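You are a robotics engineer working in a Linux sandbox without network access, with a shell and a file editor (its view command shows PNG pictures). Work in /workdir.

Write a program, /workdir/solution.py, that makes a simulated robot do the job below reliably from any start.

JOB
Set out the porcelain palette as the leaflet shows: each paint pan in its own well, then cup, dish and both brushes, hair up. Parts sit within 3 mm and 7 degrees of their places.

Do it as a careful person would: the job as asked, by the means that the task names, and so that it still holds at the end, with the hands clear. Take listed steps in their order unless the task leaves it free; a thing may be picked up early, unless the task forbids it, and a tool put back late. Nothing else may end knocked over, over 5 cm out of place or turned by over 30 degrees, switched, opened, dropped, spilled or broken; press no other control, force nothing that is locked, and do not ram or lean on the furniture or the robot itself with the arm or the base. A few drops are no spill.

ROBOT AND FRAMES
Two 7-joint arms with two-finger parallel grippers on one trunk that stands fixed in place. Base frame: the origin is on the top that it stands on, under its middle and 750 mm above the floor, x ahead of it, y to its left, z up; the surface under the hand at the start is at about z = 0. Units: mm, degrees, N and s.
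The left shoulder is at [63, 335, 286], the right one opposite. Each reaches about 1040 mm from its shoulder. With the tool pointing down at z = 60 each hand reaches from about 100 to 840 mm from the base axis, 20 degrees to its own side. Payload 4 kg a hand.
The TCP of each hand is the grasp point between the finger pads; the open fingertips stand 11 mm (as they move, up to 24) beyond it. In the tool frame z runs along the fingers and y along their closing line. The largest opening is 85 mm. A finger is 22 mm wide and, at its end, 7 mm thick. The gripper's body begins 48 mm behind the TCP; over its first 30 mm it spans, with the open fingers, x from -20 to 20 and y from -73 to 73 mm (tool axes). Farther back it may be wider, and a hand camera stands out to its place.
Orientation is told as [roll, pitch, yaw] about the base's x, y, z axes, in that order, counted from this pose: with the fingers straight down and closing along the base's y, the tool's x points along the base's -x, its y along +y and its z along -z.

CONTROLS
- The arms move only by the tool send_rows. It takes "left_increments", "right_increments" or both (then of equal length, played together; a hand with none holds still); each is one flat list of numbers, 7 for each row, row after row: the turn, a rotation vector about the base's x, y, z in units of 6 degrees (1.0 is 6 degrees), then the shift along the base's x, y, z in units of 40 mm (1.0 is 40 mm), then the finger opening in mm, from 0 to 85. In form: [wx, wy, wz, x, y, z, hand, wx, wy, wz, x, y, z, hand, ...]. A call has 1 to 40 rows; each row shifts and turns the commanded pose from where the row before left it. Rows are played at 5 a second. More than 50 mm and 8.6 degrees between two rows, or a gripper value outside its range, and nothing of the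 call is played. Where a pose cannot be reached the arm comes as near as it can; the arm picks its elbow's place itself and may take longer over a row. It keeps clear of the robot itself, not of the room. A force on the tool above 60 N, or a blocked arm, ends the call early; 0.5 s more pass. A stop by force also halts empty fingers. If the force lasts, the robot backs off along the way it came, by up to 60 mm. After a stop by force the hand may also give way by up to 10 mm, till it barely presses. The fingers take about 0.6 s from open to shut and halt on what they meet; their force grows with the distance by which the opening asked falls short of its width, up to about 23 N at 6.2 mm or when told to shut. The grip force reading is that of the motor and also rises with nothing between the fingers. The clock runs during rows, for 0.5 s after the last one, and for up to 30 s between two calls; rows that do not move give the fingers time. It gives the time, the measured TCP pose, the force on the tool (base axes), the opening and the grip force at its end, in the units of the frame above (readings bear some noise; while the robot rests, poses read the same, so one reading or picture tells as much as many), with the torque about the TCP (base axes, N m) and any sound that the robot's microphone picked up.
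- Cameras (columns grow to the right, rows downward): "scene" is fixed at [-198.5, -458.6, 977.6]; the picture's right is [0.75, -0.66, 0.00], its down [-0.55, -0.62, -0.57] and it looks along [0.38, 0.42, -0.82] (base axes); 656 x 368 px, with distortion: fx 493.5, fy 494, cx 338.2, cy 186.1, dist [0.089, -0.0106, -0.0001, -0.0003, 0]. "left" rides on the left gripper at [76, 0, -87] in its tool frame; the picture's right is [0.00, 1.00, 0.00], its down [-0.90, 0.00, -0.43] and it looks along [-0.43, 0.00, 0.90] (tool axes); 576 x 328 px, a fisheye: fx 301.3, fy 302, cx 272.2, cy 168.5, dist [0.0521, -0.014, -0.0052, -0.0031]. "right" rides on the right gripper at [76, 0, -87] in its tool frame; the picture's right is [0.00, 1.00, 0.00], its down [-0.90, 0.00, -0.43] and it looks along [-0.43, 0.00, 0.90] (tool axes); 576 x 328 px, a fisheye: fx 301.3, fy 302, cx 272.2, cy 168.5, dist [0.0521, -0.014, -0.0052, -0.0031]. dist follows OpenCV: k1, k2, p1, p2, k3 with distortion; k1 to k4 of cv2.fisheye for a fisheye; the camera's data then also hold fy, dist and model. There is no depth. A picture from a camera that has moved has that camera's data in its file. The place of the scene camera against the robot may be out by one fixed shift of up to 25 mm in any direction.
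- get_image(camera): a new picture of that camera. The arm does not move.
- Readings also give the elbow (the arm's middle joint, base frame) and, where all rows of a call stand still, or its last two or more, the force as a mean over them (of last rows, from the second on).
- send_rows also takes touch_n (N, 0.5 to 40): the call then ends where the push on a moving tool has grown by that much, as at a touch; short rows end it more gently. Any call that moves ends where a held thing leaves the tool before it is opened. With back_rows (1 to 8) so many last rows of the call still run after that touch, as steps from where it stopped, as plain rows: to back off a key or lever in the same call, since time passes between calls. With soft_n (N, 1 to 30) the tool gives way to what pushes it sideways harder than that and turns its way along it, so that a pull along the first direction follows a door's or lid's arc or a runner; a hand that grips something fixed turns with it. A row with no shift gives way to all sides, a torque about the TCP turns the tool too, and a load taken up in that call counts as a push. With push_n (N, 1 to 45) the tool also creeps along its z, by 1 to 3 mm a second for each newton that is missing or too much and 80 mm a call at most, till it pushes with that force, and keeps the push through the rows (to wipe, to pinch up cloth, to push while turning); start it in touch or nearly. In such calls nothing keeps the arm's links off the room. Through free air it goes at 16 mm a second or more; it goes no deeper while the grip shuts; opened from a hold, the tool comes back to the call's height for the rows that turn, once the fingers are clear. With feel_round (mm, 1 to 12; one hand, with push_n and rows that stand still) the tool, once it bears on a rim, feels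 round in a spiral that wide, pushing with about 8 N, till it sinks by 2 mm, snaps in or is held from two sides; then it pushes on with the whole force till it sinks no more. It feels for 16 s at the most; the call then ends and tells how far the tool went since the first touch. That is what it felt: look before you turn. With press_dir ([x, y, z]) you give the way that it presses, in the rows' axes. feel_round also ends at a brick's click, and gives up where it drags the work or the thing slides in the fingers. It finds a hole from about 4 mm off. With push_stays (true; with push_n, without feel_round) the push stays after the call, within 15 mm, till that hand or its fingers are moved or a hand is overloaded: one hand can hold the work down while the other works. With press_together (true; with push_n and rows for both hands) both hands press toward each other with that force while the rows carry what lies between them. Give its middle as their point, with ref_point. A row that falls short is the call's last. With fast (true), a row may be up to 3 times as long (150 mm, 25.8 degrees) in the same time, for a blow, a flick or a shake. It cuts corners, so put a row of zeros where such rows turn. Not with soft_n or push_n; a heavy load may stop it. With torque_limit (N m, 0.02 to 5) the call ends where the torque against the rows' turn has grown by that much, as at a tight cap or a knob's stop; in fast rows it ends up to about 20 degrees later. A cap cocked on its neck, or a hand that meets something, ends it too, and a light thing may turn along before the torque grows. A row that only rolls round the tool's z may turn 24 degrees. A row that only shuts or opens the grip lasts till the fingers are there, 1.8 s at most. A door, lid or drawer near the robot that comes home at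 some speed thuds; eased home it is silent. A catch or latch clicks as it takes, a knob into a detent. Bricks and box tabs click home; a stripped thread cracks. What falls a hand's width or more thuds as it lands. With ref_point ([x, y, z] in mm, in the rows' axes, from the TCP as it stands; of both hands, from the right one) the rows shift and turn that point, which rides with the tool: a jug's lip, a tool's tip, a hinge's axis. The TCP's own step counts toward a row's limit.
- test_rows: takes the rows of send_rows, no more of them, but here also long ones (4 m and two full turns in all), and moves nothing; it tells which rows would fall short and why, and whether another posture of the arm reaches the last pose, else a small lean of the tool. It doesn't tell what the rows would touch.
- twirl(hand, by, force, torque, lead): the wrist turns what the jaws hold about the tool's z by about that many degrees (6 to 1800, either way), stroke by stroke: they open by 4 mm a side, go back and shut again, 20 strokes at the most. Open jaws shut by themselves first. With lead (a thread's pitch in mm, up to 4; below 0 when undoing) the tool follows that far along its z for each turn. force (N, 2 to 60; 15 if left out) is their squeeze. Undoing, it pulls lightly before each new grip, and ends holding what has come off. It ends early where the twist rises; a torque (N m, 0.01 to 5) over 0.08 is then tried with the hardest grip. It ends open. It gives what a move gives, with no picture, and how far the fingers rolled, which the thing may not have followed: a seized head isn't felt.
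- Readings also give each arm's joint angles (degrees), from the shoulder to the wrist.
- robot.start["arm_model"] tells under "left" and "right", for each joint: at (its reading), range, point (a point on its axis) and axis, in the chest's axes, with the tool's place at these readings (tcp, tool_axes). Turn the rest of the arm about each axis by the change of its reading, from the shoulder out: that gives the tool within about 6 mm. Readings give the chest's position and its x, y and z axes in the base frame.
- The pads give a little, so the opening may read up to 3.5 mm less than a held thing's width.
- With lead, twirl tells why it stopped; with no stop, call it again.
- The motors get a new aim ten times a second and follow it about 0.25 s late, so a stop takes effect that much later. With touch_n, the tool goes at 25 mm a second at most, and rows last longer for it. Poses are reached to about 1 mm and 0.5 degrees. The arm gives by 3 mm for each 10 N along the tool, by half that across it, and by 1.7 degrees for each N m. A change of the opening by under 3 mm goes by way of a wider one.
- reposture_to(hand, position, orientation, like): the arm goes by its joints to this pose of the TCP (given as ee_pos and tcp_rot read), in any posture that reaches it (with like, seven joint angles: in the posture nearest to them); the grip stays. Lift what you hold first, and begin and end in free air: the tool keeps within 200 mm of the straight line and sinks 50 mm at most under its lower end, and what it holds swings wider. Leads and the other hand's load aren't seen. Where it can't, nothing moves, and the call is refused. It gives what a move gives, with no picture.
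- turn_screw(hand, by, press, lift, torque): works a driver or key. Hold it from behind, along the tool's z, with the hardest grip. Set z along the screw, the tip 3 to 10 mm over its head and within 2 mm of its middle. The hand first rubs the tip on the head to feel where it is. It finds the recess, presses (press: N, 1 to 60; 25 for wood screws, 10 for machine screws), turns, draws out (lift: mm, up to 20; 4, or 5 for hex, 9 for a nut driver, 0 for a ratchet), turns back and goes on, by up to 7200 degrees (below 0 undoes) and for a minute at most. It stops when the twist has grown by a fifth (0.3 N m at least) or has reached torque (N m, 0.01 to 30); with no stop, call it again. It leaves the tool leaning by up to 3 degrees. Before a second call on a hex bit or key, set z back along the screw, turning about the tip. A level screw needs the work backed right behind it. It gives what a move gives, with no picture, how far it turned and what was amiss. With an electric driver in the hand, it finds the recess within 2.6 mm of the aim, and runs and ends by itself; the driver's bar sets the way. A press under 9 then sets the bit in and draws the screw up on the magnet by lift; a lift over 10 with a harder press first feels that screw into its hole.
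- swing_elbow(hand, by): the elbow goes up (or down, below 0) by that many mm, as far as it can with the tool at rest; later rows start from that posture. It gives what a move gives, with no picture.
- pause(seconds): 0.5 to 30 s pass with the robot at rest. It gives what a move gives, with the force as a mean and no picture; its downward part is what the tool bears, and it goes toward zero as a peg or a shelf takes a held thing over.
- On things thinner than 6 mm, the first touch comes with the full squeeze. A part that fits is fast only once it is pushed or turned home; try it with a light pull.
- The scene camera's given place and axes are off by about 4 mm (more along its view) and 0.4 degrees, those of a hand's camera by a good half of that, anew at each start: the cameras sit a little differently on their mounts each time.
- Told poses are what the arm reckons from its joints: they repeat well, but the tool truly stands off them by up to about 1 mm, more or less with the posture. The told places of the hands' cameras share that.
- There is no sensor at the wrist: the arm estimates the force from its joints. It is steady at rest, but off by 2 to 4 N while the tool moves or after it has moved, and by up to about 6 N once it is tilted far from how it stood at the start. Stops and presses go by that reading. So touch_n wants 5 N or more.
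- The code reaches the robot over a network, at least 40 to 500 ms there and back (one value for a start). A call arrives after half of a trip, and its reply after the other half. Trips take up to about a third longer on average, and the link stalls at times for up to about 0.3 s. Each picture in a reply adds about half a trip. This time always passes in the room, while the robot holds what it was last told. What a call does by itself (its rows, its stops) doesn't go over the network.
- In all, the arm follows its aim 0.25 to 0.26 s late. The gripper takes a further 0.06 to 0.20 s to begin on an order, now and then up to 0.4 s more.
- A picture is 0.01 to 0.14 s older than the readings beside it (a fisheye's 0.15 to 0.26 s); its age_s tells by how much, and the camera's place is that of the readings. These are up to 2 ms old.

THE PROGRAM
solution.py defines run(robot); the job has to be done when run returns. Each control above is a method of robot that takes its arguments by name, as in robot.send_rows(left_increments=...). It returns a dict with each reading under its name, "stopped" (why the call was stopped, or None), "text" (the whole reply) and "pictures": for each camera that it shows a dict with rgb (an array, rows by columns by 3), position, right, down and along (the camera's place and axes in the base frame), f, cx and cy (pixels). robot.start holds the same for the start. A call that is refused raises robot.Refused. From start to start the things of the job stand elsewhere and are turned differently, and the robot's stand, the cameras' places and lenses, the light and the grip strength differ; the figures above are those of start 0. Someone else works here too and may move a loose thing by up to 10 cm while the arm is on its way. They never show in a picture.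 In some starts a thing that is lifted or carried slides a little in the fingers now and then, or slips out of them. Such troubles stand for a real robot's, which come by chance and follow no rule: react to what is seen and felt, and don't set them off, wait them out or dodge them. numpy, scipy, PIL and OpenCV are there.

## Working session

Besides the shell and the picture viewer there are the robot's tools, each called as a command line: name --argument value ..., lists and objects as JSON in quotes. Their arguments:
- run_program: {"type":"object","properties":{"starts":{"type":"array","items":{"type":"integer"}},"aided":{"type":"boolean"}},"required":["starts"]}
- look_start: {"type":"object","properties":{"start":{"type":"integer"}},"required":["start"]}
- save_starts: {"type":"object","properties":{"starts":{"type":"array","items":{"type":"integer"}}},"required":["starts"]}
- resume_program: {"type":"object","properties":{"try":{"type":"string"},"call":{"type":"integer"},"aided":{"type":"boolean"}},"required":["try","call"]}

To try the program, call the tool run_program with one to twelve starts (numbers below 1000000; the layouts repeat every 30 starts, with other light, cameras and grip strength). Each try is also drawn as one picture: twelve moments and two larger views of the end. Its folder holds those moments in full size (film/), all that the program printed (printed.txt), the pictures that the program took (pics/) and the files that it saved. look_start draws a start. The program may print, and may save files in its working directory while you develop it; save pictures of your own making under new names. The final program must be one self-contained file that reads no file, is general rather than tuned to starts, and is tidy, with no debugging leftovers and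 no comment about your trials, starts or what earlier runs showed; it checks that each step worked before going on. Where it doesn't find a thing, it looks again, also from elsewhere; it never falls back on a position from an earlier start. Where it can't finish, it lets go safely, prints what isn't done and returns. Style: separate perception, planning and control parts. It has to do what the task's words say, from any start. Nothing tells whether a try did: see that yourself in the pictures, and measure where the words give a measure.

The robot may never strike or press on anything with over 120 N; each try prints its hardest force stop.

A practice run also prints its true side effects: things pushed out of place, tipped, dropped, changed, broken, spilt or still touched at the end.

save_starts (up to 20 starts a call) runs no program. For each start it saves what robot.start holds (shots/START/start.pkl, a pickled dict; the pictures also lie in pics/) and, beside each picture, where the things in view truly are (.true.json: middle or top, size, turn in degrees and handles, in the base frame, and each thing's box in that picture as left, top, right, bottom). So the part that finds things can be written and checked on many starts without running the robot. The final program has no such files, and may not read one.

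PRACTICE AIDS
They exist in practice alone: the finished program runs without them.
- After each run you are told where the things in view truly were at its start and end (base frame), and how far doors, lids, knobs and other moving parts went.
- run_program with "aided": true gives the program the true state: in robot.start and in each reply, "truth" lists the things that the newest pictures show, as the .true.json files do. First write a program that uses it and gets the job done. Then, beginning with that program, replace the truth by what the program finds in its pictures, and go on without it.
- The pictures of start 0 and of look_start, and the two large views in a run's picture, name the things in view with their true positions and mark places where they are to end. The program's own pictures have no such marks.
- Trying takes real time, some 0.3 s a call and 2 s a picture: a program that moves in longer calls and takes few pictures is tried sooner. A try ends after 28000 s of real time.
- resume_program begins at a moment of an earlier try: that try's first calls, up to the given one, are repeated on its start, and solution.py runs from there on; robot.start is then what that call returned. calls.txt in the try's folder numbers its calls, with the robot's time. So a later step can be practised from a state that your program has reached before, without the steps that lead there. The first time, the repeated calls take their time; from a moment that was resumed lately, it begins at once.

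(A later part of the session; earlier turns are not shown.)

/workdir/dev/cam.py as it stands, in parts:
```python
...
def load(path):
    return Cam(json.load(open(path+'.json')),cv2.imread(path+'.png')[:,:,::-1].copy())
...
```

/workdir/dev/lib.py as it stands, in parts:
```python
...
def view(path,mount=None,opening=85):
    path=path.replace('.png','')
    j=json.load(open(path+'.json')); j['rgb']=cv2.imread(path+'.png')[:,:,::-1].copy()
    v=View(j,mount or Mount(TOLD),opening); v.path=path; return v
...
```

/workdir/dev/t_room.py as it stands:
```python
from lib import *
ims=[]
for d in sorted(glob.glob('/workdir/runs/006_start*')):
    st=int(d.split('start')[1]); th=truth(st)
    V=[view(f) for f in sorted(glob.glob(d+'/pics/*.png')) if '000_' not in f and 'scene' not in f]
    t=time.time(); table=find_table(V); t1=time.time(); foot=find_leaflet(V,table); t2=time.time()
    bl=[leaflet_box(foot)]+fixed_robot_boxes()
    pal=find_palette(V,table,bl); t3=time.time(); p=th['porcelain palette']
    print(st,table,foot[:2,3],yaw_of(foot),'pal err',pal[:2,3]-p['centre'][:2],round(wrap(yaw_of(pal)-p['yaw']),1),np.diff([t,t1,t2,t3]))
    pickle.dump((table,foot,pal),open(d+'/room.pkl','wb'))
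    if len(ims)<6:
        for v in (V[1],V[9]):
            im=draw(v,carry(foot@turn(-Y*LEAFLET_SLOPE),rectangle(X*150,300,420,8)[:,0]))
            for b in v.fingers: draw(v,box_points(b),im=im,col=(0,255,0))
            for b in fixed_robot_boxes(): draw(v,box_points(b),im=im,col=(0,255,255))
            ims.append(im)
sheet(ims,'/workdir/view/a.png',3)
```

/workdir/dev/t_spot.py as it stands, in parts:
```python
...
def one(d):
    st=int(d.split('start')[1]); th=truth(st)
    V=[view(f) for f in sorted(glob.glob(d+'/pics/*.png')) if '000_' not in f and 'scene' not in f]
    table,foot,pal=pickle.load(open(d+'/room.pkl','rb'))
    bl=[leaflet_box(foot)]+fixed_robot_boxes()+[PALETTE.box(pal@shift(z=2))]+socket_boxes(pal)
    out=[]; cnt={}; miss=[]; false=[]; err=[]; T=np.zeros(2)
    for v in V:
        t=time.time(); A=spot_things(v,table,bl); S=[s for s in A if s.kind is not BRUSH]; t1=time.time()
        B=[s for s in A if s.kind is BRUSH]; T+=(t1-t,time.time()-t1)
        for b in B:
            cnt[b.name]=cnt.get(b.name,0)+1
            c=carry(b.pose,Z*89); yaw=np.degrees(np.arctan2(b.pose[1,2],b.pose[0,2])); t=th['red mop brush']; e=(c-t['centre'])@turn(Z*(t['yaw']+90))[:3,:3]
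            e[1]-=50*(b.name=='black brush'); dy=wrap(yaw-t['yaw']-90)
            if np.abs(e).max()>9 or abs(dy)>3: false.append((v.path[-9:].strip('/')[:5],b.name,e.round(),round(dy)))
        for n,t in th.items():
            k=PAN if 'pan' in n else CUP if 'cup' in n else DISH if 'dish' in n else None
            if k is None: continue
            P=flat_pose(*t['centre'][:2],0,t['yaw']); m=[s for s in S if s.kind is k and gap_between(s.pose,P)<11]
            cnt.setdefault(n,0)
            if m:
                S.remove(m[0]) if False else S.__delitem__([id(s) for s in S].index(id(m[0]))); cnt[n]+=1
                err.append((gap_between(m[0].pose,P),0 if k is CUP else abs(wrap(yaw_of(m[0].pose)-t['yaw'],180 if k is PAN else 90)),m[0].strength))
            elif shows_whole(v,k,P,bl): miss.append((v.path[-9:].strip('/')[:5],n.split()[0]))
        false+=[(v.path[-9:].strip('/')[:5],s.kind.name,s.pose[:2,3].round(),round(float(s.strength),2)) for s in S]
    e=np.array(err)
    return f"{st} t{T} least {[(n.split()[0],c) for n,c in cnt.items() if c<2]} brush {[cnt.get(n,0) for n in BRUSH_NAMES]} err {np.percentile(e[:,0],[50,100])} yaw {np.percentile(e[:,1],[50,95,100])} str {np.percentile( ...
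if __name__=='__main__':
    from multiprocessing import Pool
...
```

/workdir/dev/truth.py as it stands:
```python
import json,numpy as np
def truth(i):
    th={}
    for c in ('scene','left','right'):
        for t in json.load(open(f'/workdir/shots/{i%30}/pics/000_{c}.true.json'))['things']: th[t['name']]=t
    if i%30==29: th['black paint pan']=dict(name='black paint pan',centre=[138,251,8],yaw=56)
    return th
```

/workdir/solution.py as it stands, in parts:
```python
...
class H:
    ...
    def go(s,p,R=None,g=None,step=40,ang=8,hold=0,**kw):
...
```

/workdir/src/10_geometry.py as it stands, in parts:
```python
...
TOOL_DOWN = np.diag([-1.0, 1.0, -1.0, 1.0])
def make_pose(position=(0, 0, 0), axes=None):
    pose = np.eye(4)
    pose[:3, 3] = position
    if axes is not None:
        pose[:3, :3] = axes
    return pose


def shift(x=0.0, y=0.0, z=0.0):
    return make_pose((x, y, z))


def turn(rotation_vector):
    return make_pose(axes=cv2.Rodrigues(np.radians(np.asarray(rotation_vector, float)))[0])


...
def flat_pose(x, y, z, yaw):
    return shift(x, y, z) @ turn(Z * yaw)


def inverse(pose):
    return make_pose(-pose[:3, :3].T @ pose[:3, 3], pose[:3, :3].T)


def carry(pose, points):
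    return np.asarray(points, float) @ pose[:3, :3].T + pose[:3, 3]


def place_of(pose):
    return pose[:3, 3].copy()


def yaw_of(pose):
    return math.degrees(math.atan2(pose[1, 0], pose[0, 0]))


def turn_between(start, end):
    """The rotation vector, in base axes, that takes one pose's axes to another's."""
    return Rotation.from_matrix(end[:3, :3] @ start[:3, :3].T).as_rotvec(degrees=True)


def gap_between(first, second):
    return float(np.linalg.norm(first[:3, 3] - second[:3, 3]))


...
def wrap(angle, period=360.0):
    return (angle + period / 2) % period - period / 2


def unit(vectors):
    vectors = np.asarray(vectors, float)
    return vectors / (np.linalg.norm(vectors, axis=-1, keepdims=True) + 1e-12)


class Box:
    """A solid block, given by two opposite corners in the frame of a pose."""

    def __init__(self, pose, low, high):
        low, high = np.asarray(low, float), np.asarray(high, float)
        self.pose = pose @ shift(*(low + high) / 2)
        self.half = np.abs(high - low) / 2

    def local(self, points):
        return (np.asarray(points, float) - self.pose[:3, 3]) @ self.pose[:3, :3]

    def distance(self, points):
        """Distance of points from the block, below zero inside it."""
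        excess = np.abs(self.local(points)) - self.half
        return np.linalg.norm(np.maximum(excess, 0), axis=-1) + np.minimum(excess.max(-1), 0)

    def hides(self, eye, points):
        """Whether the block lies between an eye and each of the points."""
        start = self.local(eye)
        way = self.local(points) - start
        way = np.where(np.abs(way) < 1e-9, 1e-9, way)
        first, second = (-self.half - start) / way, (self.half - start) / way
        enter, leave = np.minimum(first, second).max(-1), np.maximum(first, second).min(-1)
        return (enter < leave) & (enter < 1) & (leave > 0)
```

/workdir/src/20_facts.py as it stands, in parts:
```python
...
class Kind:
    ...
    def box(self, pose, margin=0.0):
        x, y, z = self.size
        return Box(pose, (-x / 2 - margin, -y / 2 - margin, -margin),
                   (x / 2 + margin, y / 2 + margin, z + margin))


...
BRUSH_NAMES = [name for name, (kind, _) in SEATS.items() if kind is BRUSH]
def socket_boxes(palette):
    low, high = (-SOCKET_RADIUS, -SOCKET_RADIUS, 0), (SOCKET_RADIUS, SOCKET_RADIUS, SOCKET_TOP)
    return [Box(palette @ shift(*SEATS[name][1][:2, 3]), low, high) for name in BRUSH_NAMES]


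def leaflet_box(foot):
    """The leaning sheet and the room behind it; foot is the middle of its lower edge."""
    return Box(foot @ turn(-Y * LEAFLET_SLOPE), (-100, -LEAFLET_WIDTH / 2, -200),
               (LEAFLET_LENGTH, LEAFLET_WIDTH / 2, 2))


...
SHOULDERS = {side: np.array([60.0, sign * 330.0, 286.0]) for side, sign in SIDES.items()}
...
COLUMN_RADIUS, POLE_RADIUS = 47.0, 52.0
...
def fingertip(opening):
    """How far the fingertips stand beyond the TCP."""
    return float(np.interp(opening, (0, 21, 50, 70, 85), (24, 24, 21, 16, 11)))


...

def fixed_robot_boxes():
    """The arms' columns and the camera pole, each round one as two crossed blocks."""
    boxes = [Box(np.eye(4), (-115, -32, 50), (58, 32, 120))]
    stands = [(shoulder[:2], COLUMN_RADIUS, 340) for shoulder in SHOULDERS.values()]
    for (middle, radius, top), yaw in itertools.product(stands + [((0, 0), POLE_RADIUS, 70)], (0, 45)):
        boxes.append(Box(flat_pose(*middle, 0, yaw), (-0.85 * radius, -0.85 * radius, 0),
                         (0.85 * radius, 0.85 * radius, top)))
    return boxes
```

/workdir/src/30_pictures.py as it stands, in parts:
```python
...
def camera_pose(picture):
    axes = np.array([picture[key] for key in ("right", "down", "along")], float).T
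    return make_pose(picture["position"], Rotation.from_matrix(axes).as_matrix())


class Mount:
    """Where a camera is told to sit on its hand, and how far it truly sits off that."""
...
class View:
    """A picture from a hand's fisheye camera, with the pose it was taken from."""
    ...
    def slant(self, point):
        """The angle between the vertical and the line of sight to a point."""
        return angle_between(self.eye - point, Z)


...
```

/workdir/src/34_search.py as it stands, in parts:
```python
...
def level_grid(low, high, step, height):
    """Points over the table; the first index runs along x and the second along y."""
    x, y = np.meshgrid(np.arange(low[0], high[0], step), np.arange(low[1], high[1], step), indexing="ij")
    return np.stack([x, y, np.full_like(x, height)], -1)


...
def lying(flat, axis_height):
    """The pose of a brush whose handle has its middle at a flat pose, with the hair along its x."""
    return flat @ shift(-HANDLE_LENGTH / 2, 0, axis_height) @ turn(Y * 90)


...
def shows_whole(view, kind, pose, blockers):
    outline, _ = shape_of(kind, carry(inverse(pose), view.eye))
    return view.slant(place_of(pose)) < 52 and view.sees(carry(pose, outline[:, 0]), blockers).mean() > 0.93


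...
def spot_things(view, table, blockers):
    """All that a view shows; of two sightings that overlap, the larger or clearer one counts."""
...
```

```bash
cd /workdir
cat > src/40_world.py <<'E'
# ----------------------------------------------------------------------------
# Perception: what is known about the table
# ----------------------------------------------------------------------------

CLOSE_VIEW = 300.0


@dataclass(eq=False)
class Part:
    """A loose part that has been seen. Pans have no name of their own: their colours decide."""
    kind: Kind
    pose: np.ndarray
    name: str
    seen_from: float
    trust: int = 0
    misfits: np.ndarray = 0.0

    def top(self):
        return carry(self.pose, Z * min(self.kind.size[2], HANDLE_LENGTH / 2))


class World:
    def __init__(self, table, leaflet, palette):
        self.table, self.leaflet, self.palette = table, leaflet, palette
        self.rest = None
        self.parts = []
        self.placed = []

    def seat(self, name):
        return self.palette @ SEATS[name][1]

    def placed_boxes(self, margin):
        return [SEATS[name][0].box(self.seat(name), margin) for name in self.placed]

    def screens(self):
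        """What may stand between a camera and the palette."""
        return [leaflet_box(self.leaflet), *fixed_robot_boxes(), *self.placed_boxes(2.0)]

    def table_screens(self):
        """What may stand between a camera and the table top."""
        return [*self.screens(), PALETTE.box(self.palette @ shift(z=2)), *socket_boxes(self.palette)]

    def take_in(self, view):
        """Brings the parts up to date with a view, and gives those that it shows."""
        screens = self.table_screens()
        shown = [self.register(sighting) for sighting in spot_things(view, self.table, screens)]
        for part in self.parts:
            others = [other.kind.box(other.pose) for other in self.parts if other is not part]
            if (part not in shown and gap_between(view.pose, part.pose) < CLOSE_VIEW
                    and view.slant(part.top()) < 42 and shows_whole(view, part.kind, part.pose, screens + others)):
                part.trust -= 1
        self.parts = [part for part in self.parts if part.trust > 0]
        self.locate_rest()
        return shown

    def register(self, sighting):
        alike = [part for part in self.parts if (part.kind, part.name) == (sighting.kind, sighting.name)]
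        part = min(alike, key=lambda part: gap_between(part.pose, sighting.pose), default=None)
        if part is None or gap_between(part.pose, sighting.pose) > (40 if part.kind is BRUSH else 15):
            part = Part(sighting.kind, sighting.pose, sighting.name, sighting.distance)
            self.parts.append(part)
        if sighting.distance < max(part.seen_from, CLOSE_VIEW):
            part.pose, part.seen_from = sighting.pose, sighting.distance
        if sighting.kind is PAN:
            part.misfits = part.misfits + sighting.misfits
        part.trust = min(part.trust + 1, 3)
        return part

    def locate_rest(self):
        """The rest lies under the brushes, the red one on its right half."""
        middles = []
        for name, aside in zip(BRUSH_NAMES, (25, -25)):
            brush = self.part_named(name)
            if brush is not None and abs(brush.pose[2, 3] - AXIS_ON_REST) < 2:
                hair = brush.pose[:3, 2]
                middle = carry(brush.pose, Z * REST_MIDDLE) + np.cross(Z, hair) * aside
                middles.append((brush.seen_from, flat_pose(*middle[:2], 0, bearing_of(hair))))
        if middles:
            self.rest = min(middles, key=lambda middle: middle[0])[1]

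    def part_named(self, name):
        if name not in PAN_NAMES:
            return max((part for part in self.parts if part.name == name),
                       key=lambda part: (part.trust, -part.seen_from), default=None)
        wanted = [pan for pan in PAN_NAMES if pan not in self.placed or pan == name]
        pans = [part for part in self.parts if part.kind is PAN]
        costs = np.full((len(wanted), len(pans) + len(wanted)), 3.0)
        for column, pan in enumerate(pans):
            misfits = pan.misfits - pan.misfits.min()
            costs[:, column] = misfits[[PAN_NAMES.index(other) for other in wanted]] - 0.3 * pan.trust
        column = linear_sum_assignment(costs)[1][wanted.index(name)]
        return pans[column] if column < len(pans) else None

    def forget(self, part):
        self.parts = [other for other in self.parts if other is not part]

    def missing(self):
        return [name for name in SEATS if name not in self.placed and self.part_named(name) is None]

    def obstacles(self, apart_from=None):
        """Everything that a hand has to keep clear of, with room for what is uncertain."""
        (_, right), (far, left) = self.table
        level = np.eye(4)
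        boxes = [Box(level, (-500, -2000, -100), (2000, 2000, 0)),
                 Box(level, (far - 5, -2000, 0), (2000, 2000, 2000)),
                 Box(level, (-500, -2000, 0), (2000, right + 5, 2000)),
                 Box(level, (-500, left + 100, 0), (2000, 2000, 2000)),
                 leaflet_box(self.leaflet).grown(5), PALETTE.box(self.palette), *socket_boxes(self.palette),
                 *(box.grown(14) for box in fixed_robot_boxes()), *self.placed_boxes(1.0)]
        boxes += [part.kind.box(part.pose, 1.5) for part in self.parts if part is not apart_from]
        if self.rest is not None:
            length, width, height = REST.size
            boxes.append(Box(self.rest, (-length / 2, -width / 2, 0), (length / 2, width / 2, REST_PLATE)))
            boxes += [Box(self.rest, (sign * 44, -width / 2, 0), (sign * length / 2, width / 2, height))
                      for sign in (1, -1)]
        return boxes


E
cat > src/50_planning.py <<'E'
# ----------------------------------------------------------------------------
# Planning
# ----------------------------------------------------------------------------
# The fingers always close along a level line, so five numbers, a stance, give the tool's pose:
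# x, y and z of the TCP, the bearing of the camera's side, and the lean of the fingers toward it.

HOVER_DISTANCE = 70.0
CARRY_HEIGHT = 40.0
BRUSH_GRIP_AT = 65.0
GRIP_HEIGHTS = {PAN: 7.5, DISH: 9.0, CUP: 28.0}


def tool_axes(stances):
    bearing, lean = np.radians(np.asarray(stances, float)[..., 3:]).T
    ahead = np.stack([np.cos(bearing), np.sin(bearing), 0 * bearing], -1)
    cosine, sine = np.cos(lean)[..., None], np.sin(lean)[..., None]
    return np.stack([cosine * ahead + sine * Z, np.cross(ahead, Z), sine * ahead - cosine * Z], -1)


def tool_pose(stance):
    return make_pose(stance[:3], tool_axes(stance))


def stance_of(pose, side):
    """The stance nearest to a pose, its bearing within half a turn of the arm's own."""
    ahead = unit(np.cross(Z, pose[:3, 1]))
    outward = bearing_of(pose[:3, 3] - WRIST_TO_TCP * pose[:3, 2] - SHOULDERS[side])
    lean = math.degrees(math.atan2(pose[:3, 2] @ ahead, -pose[2, 2]))
    return np.array([*pose[:3, 3], outward + wrap(bearing_of(ahead) - outward), lean])


def raised(stance, height):
    return stance + np.array([0, 0, height, 0, 0])


def backed_off(stance, distance):
    return stance - np.r_[tool_axes(stance)[:, 2] * distance, 0, 0]


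def stance_with_camera_over(point, height, bearing, lean=0.0):
    """A stance from which the hand's camera has a point on the table in the middle of its picture."""
    axes = tool_axes([0, 0, 0, bearing, lean])
    sight = axes @ (-0.36, 0, 0.93)
    return np.r_[np.r_[point[:2], 0] + sight * height / sight[2] - axes @ (76, 0, -87), bearing, lean]


def parking_stance(side):
    return np.array([330.0, SHOULDERS[side][1], 500.0, 0.0, 0.0])


def in_steps(stances, length, angle):
    """A path cut into steps of at most that length and angle, without its first stance."""
    steps = []
    for start, end in zip(stances, stances[1:]):
        change = end - start
        count = math.ceil(max(np.linalg.norm(change[:3]) / length, np.linalg.norm(change[3:]) / angle, 1e-6))
        steps += [start + change * step / count for step in range(1, count + 1)]
    return np.array(steps)


def arm_posture(side, stances):
    """The wrist, and the elbow when it stands upright, for each stance."""
    wrist = stances[:, :3] - WRIST_TO_TCP * tool_axes(stances)[:, :, 2]
    span = np.linalg.norm(wrist - SHOULDERS[side], axis=1, keepdims=True)
    toward = (wrist - SHOULDERS[side]) / span
    along = np.minimum((span ** 2 + UPPER_ARM ** 2 - FOREARM ** 2) / (2 * span), UPPER_ARM)
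    upward = unit(Z - toward * toward[:, 2:])
    return wrist, SHOULDERS[side] + toward * along + upward * np.sqrt(UPPER_ARM ** 2 - along ** 2)


def strain(side, stances):
    """How near each stance takes the arm to its limits: 0 is at ease, over 1 is out of range."""
    stances = np.atleast_2d(stances)
    wrist, elbow = arm_posture(side, stances)
    axes, reach = tool_axes(stances), wrist - SHOULDERS[side]
    span = np.linalg.norm(reach, axis=1)
    outward = np.degrees(np.arctan2(reach[:, 1], reach[:, 0]))
    forearm, hinge = unit(wrist - elbow), unit(np.cross(Z, reach))
    cosine = (forearm * axes[:, :, 2]).sum(1, keepdims=True)
    swung = hinge - (hinge * axes[:, :, 2]).sum(1, keepdims=True) / (1.001 + cosine) * (forearm + axes[:, :, 2])
    twist = np.degrees(np.arccos(np.clip(-(unit(swung) * axes[:, :, 1]).sum(1), -1, 1)))
    bend = np.degrees(np.arccos(np.clip(cosine[:, 0], -1, 1)))
    return np.max([0 * span, (320 - span) / 58, (span - 640) / 75, (bend - 92) / 20, (twist - 90) / 55,
                   (np.abs(stances[:, 3] - outward) - 90) / 60, (np.abs(outward) - 90) / 30], 0)


def hand_balls(opening):
    """Balls (x, y, z, radius) that fill the hand and its camera up to the wrist, in the tool's frame."""
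    tip, gap = fingertip(opening), opening / 2
    finger = [(x, gap + 3.5, tip - back, 3.5) for x in (-7.5, 0, 7.5) for back in (3.5, 11, 19)]
    finger += [(x, gap + out, tip - back, radius) for x in (-5, 5)
               for out, back, radius in ((6, 29, 9), (13, 45, 15), (19, 62, 20))]
    finger.append((0, 28 + gap / 3, -72, 28))
    body = [(0, 0, -85, 42), (0, 0, -125, 48), (45, 0, -112, 30), (80, 0, -97, 34), (42, 0, -165, 46)]
    body += [(0, 0, -back, 52) for back in (170, 215, 260, WRIST_TO_TCP)]
    return np.array(finger + [(x, -y, z, radius) for x, y, z, radius in finger] + body)


def load_balls(kind, held):
    """Points all over a held thing, as balls without size."""
    x, y, z = kind.size
    spans = [np.linspace(low, high, math.ceil((high - low) / 20) + 1)
             for low, high in ((-x / 2, x / 2), (-y / 2, y / 2), (0, z))]
    points = carry(held, list(itertools.product(*spans)))
    return np.c_[points, np.zeros(len(points))]


@dataclass(eq=False)
class Grasp:
    side: str
    stance: np.ndarray
    width: float
    held: np.ndarray
    cost: float
    opening: float = 0.0


def grip_stance(point, corner_height, bearing, lean, width):
    """The stance that has the pads on a point, with their lowest corner at a height."""
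    axes = tool_axes([0, 0, 0, bearing, lean])
    tip = np.r_[point[:2], corner_height + FINGER_WIDTH / 2 * abs(axes[2, 0])]
    tip += unit(np.cross(Z, axes[:, 1])) * np.clip(lean / 5, -6, 6)
    return np.r_[tip - axes[:, 2] * fingertip(width), bearing, lean]


def ways_to_grip(part, deep):
    """Stances, widths and costs of the ways to grip a part; deep grips won't fit into a well."""
    if part.kind is BRUSH:
        point, hair = carry(part.pose, Z * BRUSH_GRIP_AT), bearing_of(part.pose[:3, 2])
        corner = max(point[2] - 9.5, 1.2)
        for (bearing, sign), lean in itertools.product(((hair, -1), (hair + 180, 1)), (30, 22, 38, 45)):
            yield (grip_stance(point, corner, bearing, sign * lean, BRUSH.size[0]), BRUSH.size[0],
                   abs(lean - 30) / 30 + (sign > 0))
        return
    corner = part.pose[2, 3] + (GRIP_HEIGHTS[part.kind] if not deep or part.kind is CUP else 2.5)
    leans = (0, 10, -10, 20, -20) + ((30, -30, 40, -40) if deep else ())
    for quarter, lean in itertools.product(np.arange(0, 4, 1 / 3 if part.kind is CUP else 1), leans):
        width = part.kind.size[1 - int(quarter) % 2]
        stance = grip_stance(place_of(part.pose), corner, yaw_of(part.pose) + 90 * quarter, lean, width)
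        yield stance, width, (lean / 15) ** 2 + 0.5 * (width > min(part.kind.size[:2]))


def retreat_from(stance):
    """Where an empty hand goes after letting go."""
    return backed_off(stance, HOVER_DISTANCE)


class Planner:
    """Chooses grasps, releases and routes for one part among the present obstacles."""

    def __init__(self, world, part=None):
        self.world, self.part = world, part
        boxes = world.obstacles(apart_from=part)
        self.middles = np.array([box.pose[:3, 3] for box in boxes])
        self.axes = np.array([box.pose[:3, :3] for box in boxes])
        self.halves = np.array([box.half for box in boxes])

    def distances(self, points):
        """How far each point is from the nearest obstacle."""
        excess = np.abs((points.reshape(1, -1, 3) - self.middles[:, None]) @ self.axes) - self.halves[:, None]
        return np.sqrt((np.maximum(excess, 0) ** 2).sum(2).min(0)).reshape(points.shape[:-1])

    def clearance(self, stances, balls):
        stances = np.atleast_2d(stances)
        points = stances[:, None, :3] + balls[:, :3] @ tool_axes(stances).transpose(0, 2, 1)
        return float((self.distances(points) - balls[:, 3]).min())

    def can_slide(self, side, stance, opening):
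        """Whether the open hand can go to and from a stance along its fingers."""
        way = np.array([backed_off(stance, distance) for distance in (0, 8, 20, 40, HOVER_DISTANCE)])
        return strain(side, way).max() <= 1 and self.clearance(way, hand_balls(opening)) > 0.8

    def grasps(self, part, stances_now, deep=False):
        """The grasps that the arms can make, the easiest first."""
        found = []
        for (stance, width, cost), side in itertools.product(ways_to_grip(part, deep), SIDES):
            pose = tool_pose(stance)
            stance = stance_of(pose, side)
            effort = strain(side, stance)[0]
            if effort > 1:
                continue
            for narrowing, gap in enumerate((11, 7, 4.5)):
                if self.can_slide(side, stance, width + 2 * gap):
                    change = np.abs(backed_off(stance, HOVER_DISTANCE) - stances_now[side])
                    cost += 1.5 * effort ** 2 + 0.4 * narrowing ** 2 + 0.6 * min(change.sum() / 60, 1)
                    found.append(Grasp(side, stance, width, inverse(pose) @ part.pose, cost, width + 2 * gap))
                    break
        return sorted(found, key=lambda grasp: grasp.cost)

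    def releases(self, grasp, kind, goal):
        """Costs and stances at which a grasp can let its part go at a goal, the easiest first."""
        if kind is BRUSH and goal[2, 2] > 0.9:
            poses = [upright_brush_tool(goal, grasp.held, bearing) for bearing in ANY_TURN]
        else:
            turns = (0,) if kind is BRUSH else kind.same_at
            poses = [goal @ turn(Z * angle) @ inverse(grasp.held) for angle in turns]
        stances = np.array([stance_of(pose, grasp.side) for pose in poses])
        efforts = strain(grasp.side, stances)
        costs = 1.5 * efforts ** 2 + np.abs(stances[:, 3] - grasp.stance[3]) / 200
        for index in np.argsort(costs):
            stance = stances[index]
            if (efforts[index] <= 1 and strain(grasp.side, raised(stance, CARRY_HEIGHT))[0] <= 1
                    and self.can_slide(grasp.side, stance, release_opening(grasp.width))):
                yield costs[index], stance

    def transfers(self, grasps, kind, goal):
        """Pairs of a grasp and a release that take a part to a goal, the easiest first."""
        found = []
        for grasp in grasps:
            if len(found) >= 3 and grasp.cost > min(cost for cost, _, _ in found):
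                break
            found += [(grasp.cost + cost, grasp, stance)
                      for cost, stance in itertools.islice(self.releases(grasp, kind, goal), 2)]
        return [(grasp, stance) for _, grasp, stance in sorted(found, key=lambda entry: entry[0])]

    def free_spots(self, kind, near):
        """Poses on open table where a part could wait, the nearest first."""
        grid = level_grid((180, -400), (500, 401), 30.0, 22.0).reshape(-1, 3)
        room = max(kind.size) / 2 + 30
        grid = grid[self.distances(grid + Z * room) >= room * 0.97]
        for point in grid[np.argsort(np.linalg.norm(grid[:, :2] - near[:2], axis=1))]:
            for yaw in range(0, 360 if kind is BRUSH else 180, 180 if kind is CUP else 30):
                flat = flat_pose(*point[:2], 0, yaw)
                yield lying(flat, BRUSH.size[0] / 2) if kind is BRUSH else flat

    def routes(self, side, start, goal, balls):
        """Clear paths from one stance to another: straight up, across, maybe by a waypoint, and down."""
        waypoints = [None] + list(level_grid((180, -360), (540, 361), 80.0, 0).reshape(-1, 3)[:, :2])
        ways = []
        for rise, waypoint in itertools.product((0, 35, 90, 200), waypoints):
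            floor = min(start[2], goal[2]) + rise
            across = [raised(stance, max(floor - stance[2], 0)) for stance in (start, goal)]
            if waypoint is not None:
                first, second = (np.linalg.norm(stance[:2] - waypoint) for stance in across)
                middle = across[0] + (across[1] - across[0]) * first / (first + second + 1e-6)
                across.insert(1, np.r_[waypoint, middle[2:]])
            length = np.linalg.norm(np.diff(across, axis=0)[:, :3], axis=1).sum()
            ways.append((length + 3 * rise + 30 * (waypoint is not None), across))
        limit = max(1.05, strain(side, start)[0] + 0.05)
        for _, across in sorted(ways, key=lambda way: way[0]):
            path = [start, *across, goal]
            if strain(side, in_steps(path, 30, 15)).max() > limit:
                continue
            if self.clearance(in_steps(across, 60, 25), balls) > 7 < self.clearance(in_steps(across, 12, 6), balls):
                yield path[1:]


def upright_brush_tool(goal, held, bearing):
    """The tool's pose, at a bearing, that stands a held brush upright with its end at a goal."""
    axes = tool_axes([0, 0, 0, bearing, math.degrees(math.atan2(held[0, 2], -held[2, 2]))])
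    return make_pose(place_of(goal) - axes @ place_of(held), axes)


def release_opening(width):
    return width + 9


E
python3 - <<'E'
s=open('/workdir/src/10_geometry.py').read()
s=s.replace('''def yaw_of(pose):
    return math.degrees(math.atan2(pose[1, 0], pose[0, 0]))''','''def bearing_of(direction):
    return math.degrees(math.atan2(direction[1], direction[0]))


def yaw_of(pose):
    return bearing_of(pose[:3, 0])''')
a=s.index('    def distance(self, points):'); b=s.index('    def hides(')
s=s[:a]+'''    def grown(self, margin):
        return Box(self.pose, -self.half - margin, self.half + margin)

'''+s[b:]
open('/workdir/src/10_geometry.py','w').write(s)
E
cat > src/60_control.py <<'E'
# ----------------------------------------------------------------------------
# Control
# ----------------------------------------------------------------------------

ROW_SHIFT, ROW_TURN, MOST_ROWS = 40.0, 6.0, 40
HOME_JOINTS = [0, -5, 0, 85, 0, 100, 0]


class Setback(Exception):
    """A step didn't work out; the part at hand has to be looked for and tried anew."""


class Hand:
    """One arm with its gripper and camera. Every move starts from the measured pose."""

    def __init__(self, robot, side):
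        self.robot, self.side = robot, side
        self.reply = robot.start
        self.asked_opening = FULL_OPENING
        picture = robot.start["pictures"].get(side) or robot.get_image(camera=side)["pictures"][side]
        self.mount = Mount(inverse(self.pose) @ camera_pose(picture))

    def reading(self, name):
        return self.reply[f"{self.side}_{name}"]

    @property
    def pose(self):
        axes = Rotation.from_euler("xyz", self.reading("tcp_rot"), degrees=True).as_matrix()
        return make_pose(self.reading("ee_pos"), axes) @ TOOL_DOWN

    @property
    def stance(self):
        return stance_of(self.pose, self.side)

    @property
    def width(self):
        return float(self.reading("grip_width"))

    def elbow_drift(self):
        return float(np.linalg.norm(arm_posture(self.side, self.stance[None])[1][0] - self.reading("elbow")))

    def look(self):
        picture = self.robot.get_image(camera=self.side)["pictures"][self.side]
        return View(picture, self.mount, self.width)

    def rows(self, poses, opening):
        rows = []
        for start, end in zip([self.pose, *poses], poses):
            rows.append([*turn_between(start, end) / ROW_TURN, *(end - start)[:3, 3] / ROW_SHIFT, opening])
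        return rows

    def increments(self, rows):
        return {f"{self.side}_increments": [round(float(value), 5) for row in rows for value in row]}

    def send(self, rows, **options):
        """Plays rows and tells why they were stopped, or None."""
        for first in range(0, len(rows), MOST_ROWS):
            self.reply = self.robot.send_rows(**self.increments(rows[first:first + MOST_ROWS]), **options)
            if self.reply["stopped"]:
                break
        return self.reply["stopped"]

    def still(self, count):
        return [[0, 0, 0, 0, 0, 0, self.asked_opening]] * count

    def can_follow(self, path):
        """Asks the robot whether every stance of a path is within reach."""
        path = [self.stance, *path]
        coarse = (in_steps(path, 80 * scale, 20 * scale) for scale in itertools.count(1))
        poses = [tool_pose(step) for step in next(steps for steps in coarse if len(steps) <= MOST_ROWS)]
        try:
            return "every row is in reach" in self.robot.test_rows(**self.increments(self.rows(poses, 50)))
        except self.robot.Refused:
            return False

    def move(self, path, opening=None, step=36.0, settle=1, **options):
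        """Follows a path of stances, easing into its end, and tells why it was stopped, or None."""
        if opening is not None:
            self.asked_opening = opening
        steps = list(in_steps([self.stance, *path], step, 7.5))
        if step > 10:
            steps.insert(-1, 0.25 * [self.stance, *steps][-2] + 0.75 * steps[-1])
        rows = self.rows([tool_pose(stance) for stance in steps], self.asked_opening)
        return self.send(rows + self.still(settle), **options)

    def move_to_touch(self, stance, step, force):
        return self.move([stance], step=step, touch_n=force) is not None

    def set_fingers(self, opening):
        self.asked_opening = opening
        self.send(self.still(3))

    def feel_for_hole(self, radius):
        self.send(self.still(2), push_n=8, feel_round=radius, press_dir=[0, 0, -1])

    def unwind(self):
        """Goes by the joints to the parking stance, with the elbow up and the wrist untwisted."""
        position = [float(value) for value in parking_stance(self.side)[:3]]
        self.reply = self.robot.reposture_to(hand=self.side, position=position, orientation=[0, 0, 180],
                                             like=HOME_JOINTS)


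E
cat > dev/t_plan.py <<'E'
from lib import *
def world_of(st):
    th=truth(st); p=th['porcelain palette']
    try: table,foot,_=pickle.load(open(f'/workdir/runs/006_start{st}/room.pkl','rb'))
    except Exception:
        c=carry(flat_pose(*p['centre'][:2],0,p['yaw']),PALETTE_EDGES[:,0]); table=(np.array([0,min(t['centre'][1] for t in th.values())-130]),np.array([730,800])); foot=shift(max(c[:,0].max()+10,540),p['centre'][1]*0)
    W=World(table,foot,flat_pose(*p['centre'][:2],0,p['yaw'])); P={}
    for n,(k,_) in SEATS.items():
        if k is BRUSH:
            t=th.get('red mop brush'); f=flat_pose(*t['centre'][:2],0,t['yaw']+90)@shift(62.5-89,50*(n[0]=='b')); pose=lying(f,20)
        else:
            t=th.get({'cup':'water cup','dish':'mixing dish'}.get(n,n.replace(' pan',' paint pan')))
            if t is None: continue
            pose=flat_pose(*t['centre'][:2],0,t['yaw'])
        P[n]=Part(k,pose,n,100,3,np.zeros(12)); W.parts.append(P[n])
    W.locate_rest(); return W,P
def one(st):
    try: W,P=world_of(st)
    except Exception as e: return f'{st} skip {e}'
    now={s:parking_stance(s) for s in SIDES}; out=[]; t0=time.time()
    for n,part in P.items():
        pl=Planner(W,part); G=pl.grasps(part,now); T=pl.transfers(G,part.kind,W.seat(n))
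        if not T:
            D=pl.grasps(part,now,True); out.append(f'[{n} STAGE {len(G)} {len(D)} {part.pose[:2,3]}]')
        else:
            g,r=T[0]; up=lambda s,z:raised(s,z)
            b=np.r_[hand_balls(g.width),load_balls(part.kind,g.held)]
            ro=next(pl.routes(g.side,up(g.stance,40),up(r,31+15*(part.kind is BRUSH)),b),None)
            ap=next(Planner(W).routes(g.side,now[g.side],backed_off(g.stance,70),hand_balls(g.opening)),None)
            if ro is None or ap is None: out.append(f'[{n} NOROUTE {ro is None} {ap is None}]')
            if part.kind is BRUSH: out.append(f'{g.side[0]}{g.stance[4]:.0f}>{r[3]:.0f}/{strain(g.side,r)[0]:.1f}')
            elif abs(g.stance[4])>1: out.append(f'{g.side[0]}{g.stance[4]:.0f}')
            now={s:parking_stance(s) for s in SIDES}; now[g.side]=retreat_from(r)
        W.forget(part); W.placed.append(n)
    return f'{st} {time.time()-t0:.0f}s '+' '.join(out)
if __name__=='__main__':
    from multiprocessing import Pool
    for r in Pool(2).map(one,range(30)): print(r)
E
cd dev && OMP_NUM_THREADS=1 python3 t_plan.py
```

```text
0 1s [black pan STAGE 0 0 [ 76. 241.]] r-30>0/0.0 r-30>0/0.0
1 1s l-20 l-10 [red brush STAGE 0 0 [ 389.1  -249.92]] [black brush NOROUTE False True] r-22>15/0.1
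2 1s r-30>0/0.0 r-30>0/0.1
3 1s r-10 [purple pan STAGE 0 2 [138. 327.]] l10 r-30>0/0.0 r-30>-15/0.0
4 1s l10 r-30>0/0.0 r-30>90/0.0
5 1s r10 l20 r-10 r-30>-30/0.3 r-30>75/0.3
6 1s r10 [purple pan STAGE 0 1 [ 76. 418.]] r-10 l-20 l-10 l-10 l-10 l-10 r-30>15/0.0 r-30>15/0.0
7 3s l-20 [cup NOROUTE False True] r10 r-30>0/0.0 r-30>60/0.0
8 1s r-10 r-20 l-10 r-30>-15/0.1 r-30>-15/0.0
9 1s [yellow pan NOROUTE False True] l10 l-20 l-10 r-30>-15/0.1 r-30>-15/0.1
10 1s [orange pan NOROUTE False True] l-10 l-10 r-22>-15/0.3 r-22>-15/0.4
11 1s l-10 r10 l-10 r-38>0/0.4 r-38>-30/0.6
12 1s r10 l-10 l-10 r-10 l-10 r-30>135/0.5 [black brush STAGE 5 5 [ 302.13 -169.75]]
13 1s r-10 r-20 [blue pan NOROUTE True False] l10 r-10 r-20 [red brush STAGE 2 2 [ 357.35 -512.45]] [black brush STAGE 2 2 [ 348.67 -463.21]]
14 1s r-10 r10 r-30>-15/0.1 l-30>15/0.1
15 1s [orange pan STAGE 0 2 [137. 431.]] l-10 l-10 l-10 r10 r-30>0/0.0 r-30>0/0.0
16 1s r10 l-20 r-30>-15/0.0 r-30>-15/0.0
17 1s r-20 r10 [cup NOROUTE False True] r-30>-15/0.0 r-30>-15/0.0
18 1s [orange pan STAGE 0 0 [107. 260.]] l-20 l-10 r-30>15/0.0 r-30>0/0.0
19 1s r20 r-30>-30/0.2 r-30>90/0.3
20 1s r-10 l-10 l-20 r-30>-15/0.0 r-30>-15/0.1
21 1s [brown pan STAGE 0 0 [ 148. -335.]] l10 r-30>-15/0.1 r-30>75/0.1
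22 1s r-30>-15/0.0 r-30>90/0.2
23 1s r-10 [grey pan STAGE 0 1 [110. 399.]] l-10 r10 r-30>15/0.2 l-30>30/0.2
24 1s l10 l-10 [green pan STAGE 0 2 [ 187. -432.]] r-30>0/0.2 r-30>75/0.0
25 1s [green pan NOROUTE False True] r-20 r-30>-15/0.1 r-30>-15/0.1
26 1s r10 l10 r-30>-15/0.2 r-30>90/0.3
27 1s l10 l-10 r-30>0/0.2 r-30>105/0.0
28 2s [yellow pan NOROUTE False True] r20 [blue pan NOROUTE False True] r10 r-10 l-10 [brown pan NOROUTE False True] l-10 [black pan STAGE 0 2 [163. 381.]] [red brush NOROUTE False True] r-30>0/0.0 r-30>0/0.0
29 1s l-20 [teal pan STAGE 0 0 [ 56. 252.]] r-10 r-30>-15/0.5 r-30>-15/0.5
```

```bash
cd /workdir && python3 - <<'E'
s=open('src/10_geometry.py').read()
a=s.index('class Box:')
s=s[:a]+'''class Box:
    """A block, given by two opposite corners in the frame of a pose, with a round padding all over."""

    def __init__(self, pose, low, high, padding=0.0):
        low, high = np.asarray(low, float), np.asarray(high, float)
        self.pose = pose @ shift(*(low + high) / 2)
        self.half = np.abs(high - low) / 2
        self.padding = padding

    def grown(self, margin):
        return Box(self.pose, -self.half, self.half, self.padding + margin)

    def local(self, points):
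        return (np.asarray(points, float) - self.pose[:3, 3]) @ self.pose[:3, :3]

    def hides(self, eye, points):
        """Whether the block lies between an eye and each of the points."""
        start = self.local(eye)
        way = self.local(points) - start
        way = np.where(np.abs(way) < 1e-9, 1e-9, way)
        half = self.half + 0.9 * self.padding
        first, second = (-half - start) / way, (half - start) / way
        enter, leave = np.minimum(first, second).max(-1), np.maximum(first, second).min(-1)
        return (enter < leave) & (enter < 1) & (leave > 0)


'''
open('src/10_geometry.py','w').write(s)
s=open('src/20_facts.py').read()
a=s.index('def fixed_robot_boxes')
s=s[:a]+'''def fixed_robot_boxes():
    """The arms' columns, and the foot and the bracket of the camera's pole."""
    level = np.eye(4)
    columns = [Box(level, shoulder * (1, 1, 0), shoulder, COLUMN_RADIUS) for shoulder in SHOULDERS.values()]
    return columns + [Box(level, 0 * Z, 40 * Z, POLE_RADIUS), Box(level, (-115, -32, 50), (58, 32, 120))]


'''
open('src/20_facts.py','w').write(s)
s=open('src/40_world.py').read()
s=s.replace("box.grown(14) for","box.grown(8) for")
open('src/40_world.py','w').write(s)
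s=open('src/50_planning.py').read()
s=s.replace("""        self.halves = np.array([box.half for box in boxes])
""","""        self.halves = np.array([box.half for box in boxes])
        self.paddings = np.array([[box.padding] for box in boxes])
""").replace("return np.sqrt((np.maximum(excess, 0) ** 2).sum(2).min(0)).reshape(points.shape[:-1])","return (np.linalg.norm(np.maximum(excess, 0), axis=2) - self.paddings).min(0).reshape(points.shape[:-1])")
s=s.replace("""        for _, across in sorted(ways, key=lambda way: way[0]):
            path = [start, *across, goal]
            if strain(side, in_steps(path, 30, 15)).max() > limit:
                continue
            if self.clearance(in_steps(across, 60, 25), balls) > 7 < self.clearance(in_steps(across, 12, 6), balls):
                yield path[1:]""","""        room = min(7.0, *(0.7 * self.clearance(raised(stance, 100), balls) for stance in (start, goal)))
        for _, across in sorted(ways, key=lambda way: way[0]):
            path = [start, *across, goal]
            if (strain(side, in_steps(path, 30, 15)).max() <= limit
                    and self.clearance(in_steps([across[0], *across], 60, 25), balls) > room
                    and self.clearance(in_steps(across, 12, 6), balls) > room):
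                yield path[1:]""")
open('src/50_planning.py','w').write(s)
E
cd dev && OMP_NUM_THREADS=1 python3 t_plan.py | grep '\['; cat > t_x.py <<'E'
from t_plan import *
for st in (1,12,13):
    W,P=world_of(st); print(st,W.table,W.leaflet[:2,3],[W.seat(n)[:2,3] for n in BRUSH_NAMES],'pal',W.palette[:2,3],yaw_of(W.palette),[(P[n].pose[:2,3],round(bearing_of(P[n].pose[:3,2]))) for n in BRUSH_NAMES])
E
python3 t_x.py
```

```text
0 1s [black pan STAGE 0 3 [ 76. 241.]] r-30>0/0.0 r-30>0/0.0
1 1s l-20 l-10 [red brush STAGE 0 0 [ 389.1  -249.92]] r-22>15/0.1
6 1s r10 [purple pan STAGE 0 1 [ 76. 418.]] r-10 l-20 l-10 l-10 l-10 l-10 r-30>15/0.0 r-30>15/0.0
7 2s [yellow pan NOROUTE False True] l-20 [blue pan NOROUTE False True] [brown pan NOROUTE False True] [cup NOROUTE False True] r10 [red brush NOROUTE False True] r-30>0/0.0 r-30>60/0.0
12 1s l-10 r-10 l-10 r-30>135/0.5 [black brush STAGE 5 5 [ 302.13 -169.75]]
13 1s r-10 l10 r-10 r-20 [red brush STAGE 2 2 [ 357.35 -512.45]] [black brush STAGE 2 2 [ 348.67 -463.21]]
15 1s [orange pan STAGE 0 2 [137. 431.]] l-10 l-10 r-10 l-10 r10 r-30>0/0.0 r-30>0/0.0
18 1s [orange pan STAGE 1 7 [107. 260.]] l-20 l-10 r-30>15/0.0 r-30>0/0.0
23 1s r-10 [grey pan STAGE 0 1 [110. 399.]] l-10 r10 r-30>15/0.2 l-30>30/0.2
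28 2s [yellow pan NOROUTE False True] r20 [blue pan NOROUTE False True] r10 l-10 [brown pan NOROUTE False True] l-10 [black pan STAGE 0 3 [163. 381.]] [red brush NOROUTE False True] r-30>0/0.0 r-30>0/0.0
1 (array([   0., -428.]), array([652., 754.])) [519. 130.] [array([337.49, 216.76]), array([339.02, 260.74])] pal [387. 159.] 88.0 [(array([ 389.1 , -249.92]), 9), (array([ 381.27, -200.54]), 9)]
12 (array([   0., -468.]), array([730, 800])) [540.   0.] [array([160.83, -19.42]), array([116.86, -20.96])] pal [215.  34.] -178.0 [(array([ 285.85, -217.02]), -19), (array([ 302.13, -169.75]), -19)]
13 (array([   0., -740.]), array([706., 460.])) [ 540. -143.] [array([ 130.38, -208.5 ]), array([  86.44, -206.2 ])] pal [ 189. -160.] 177.0 [(array([ 357.35, -512.45]), 10), (array([ 348.67, -463.21]), 10)]
```

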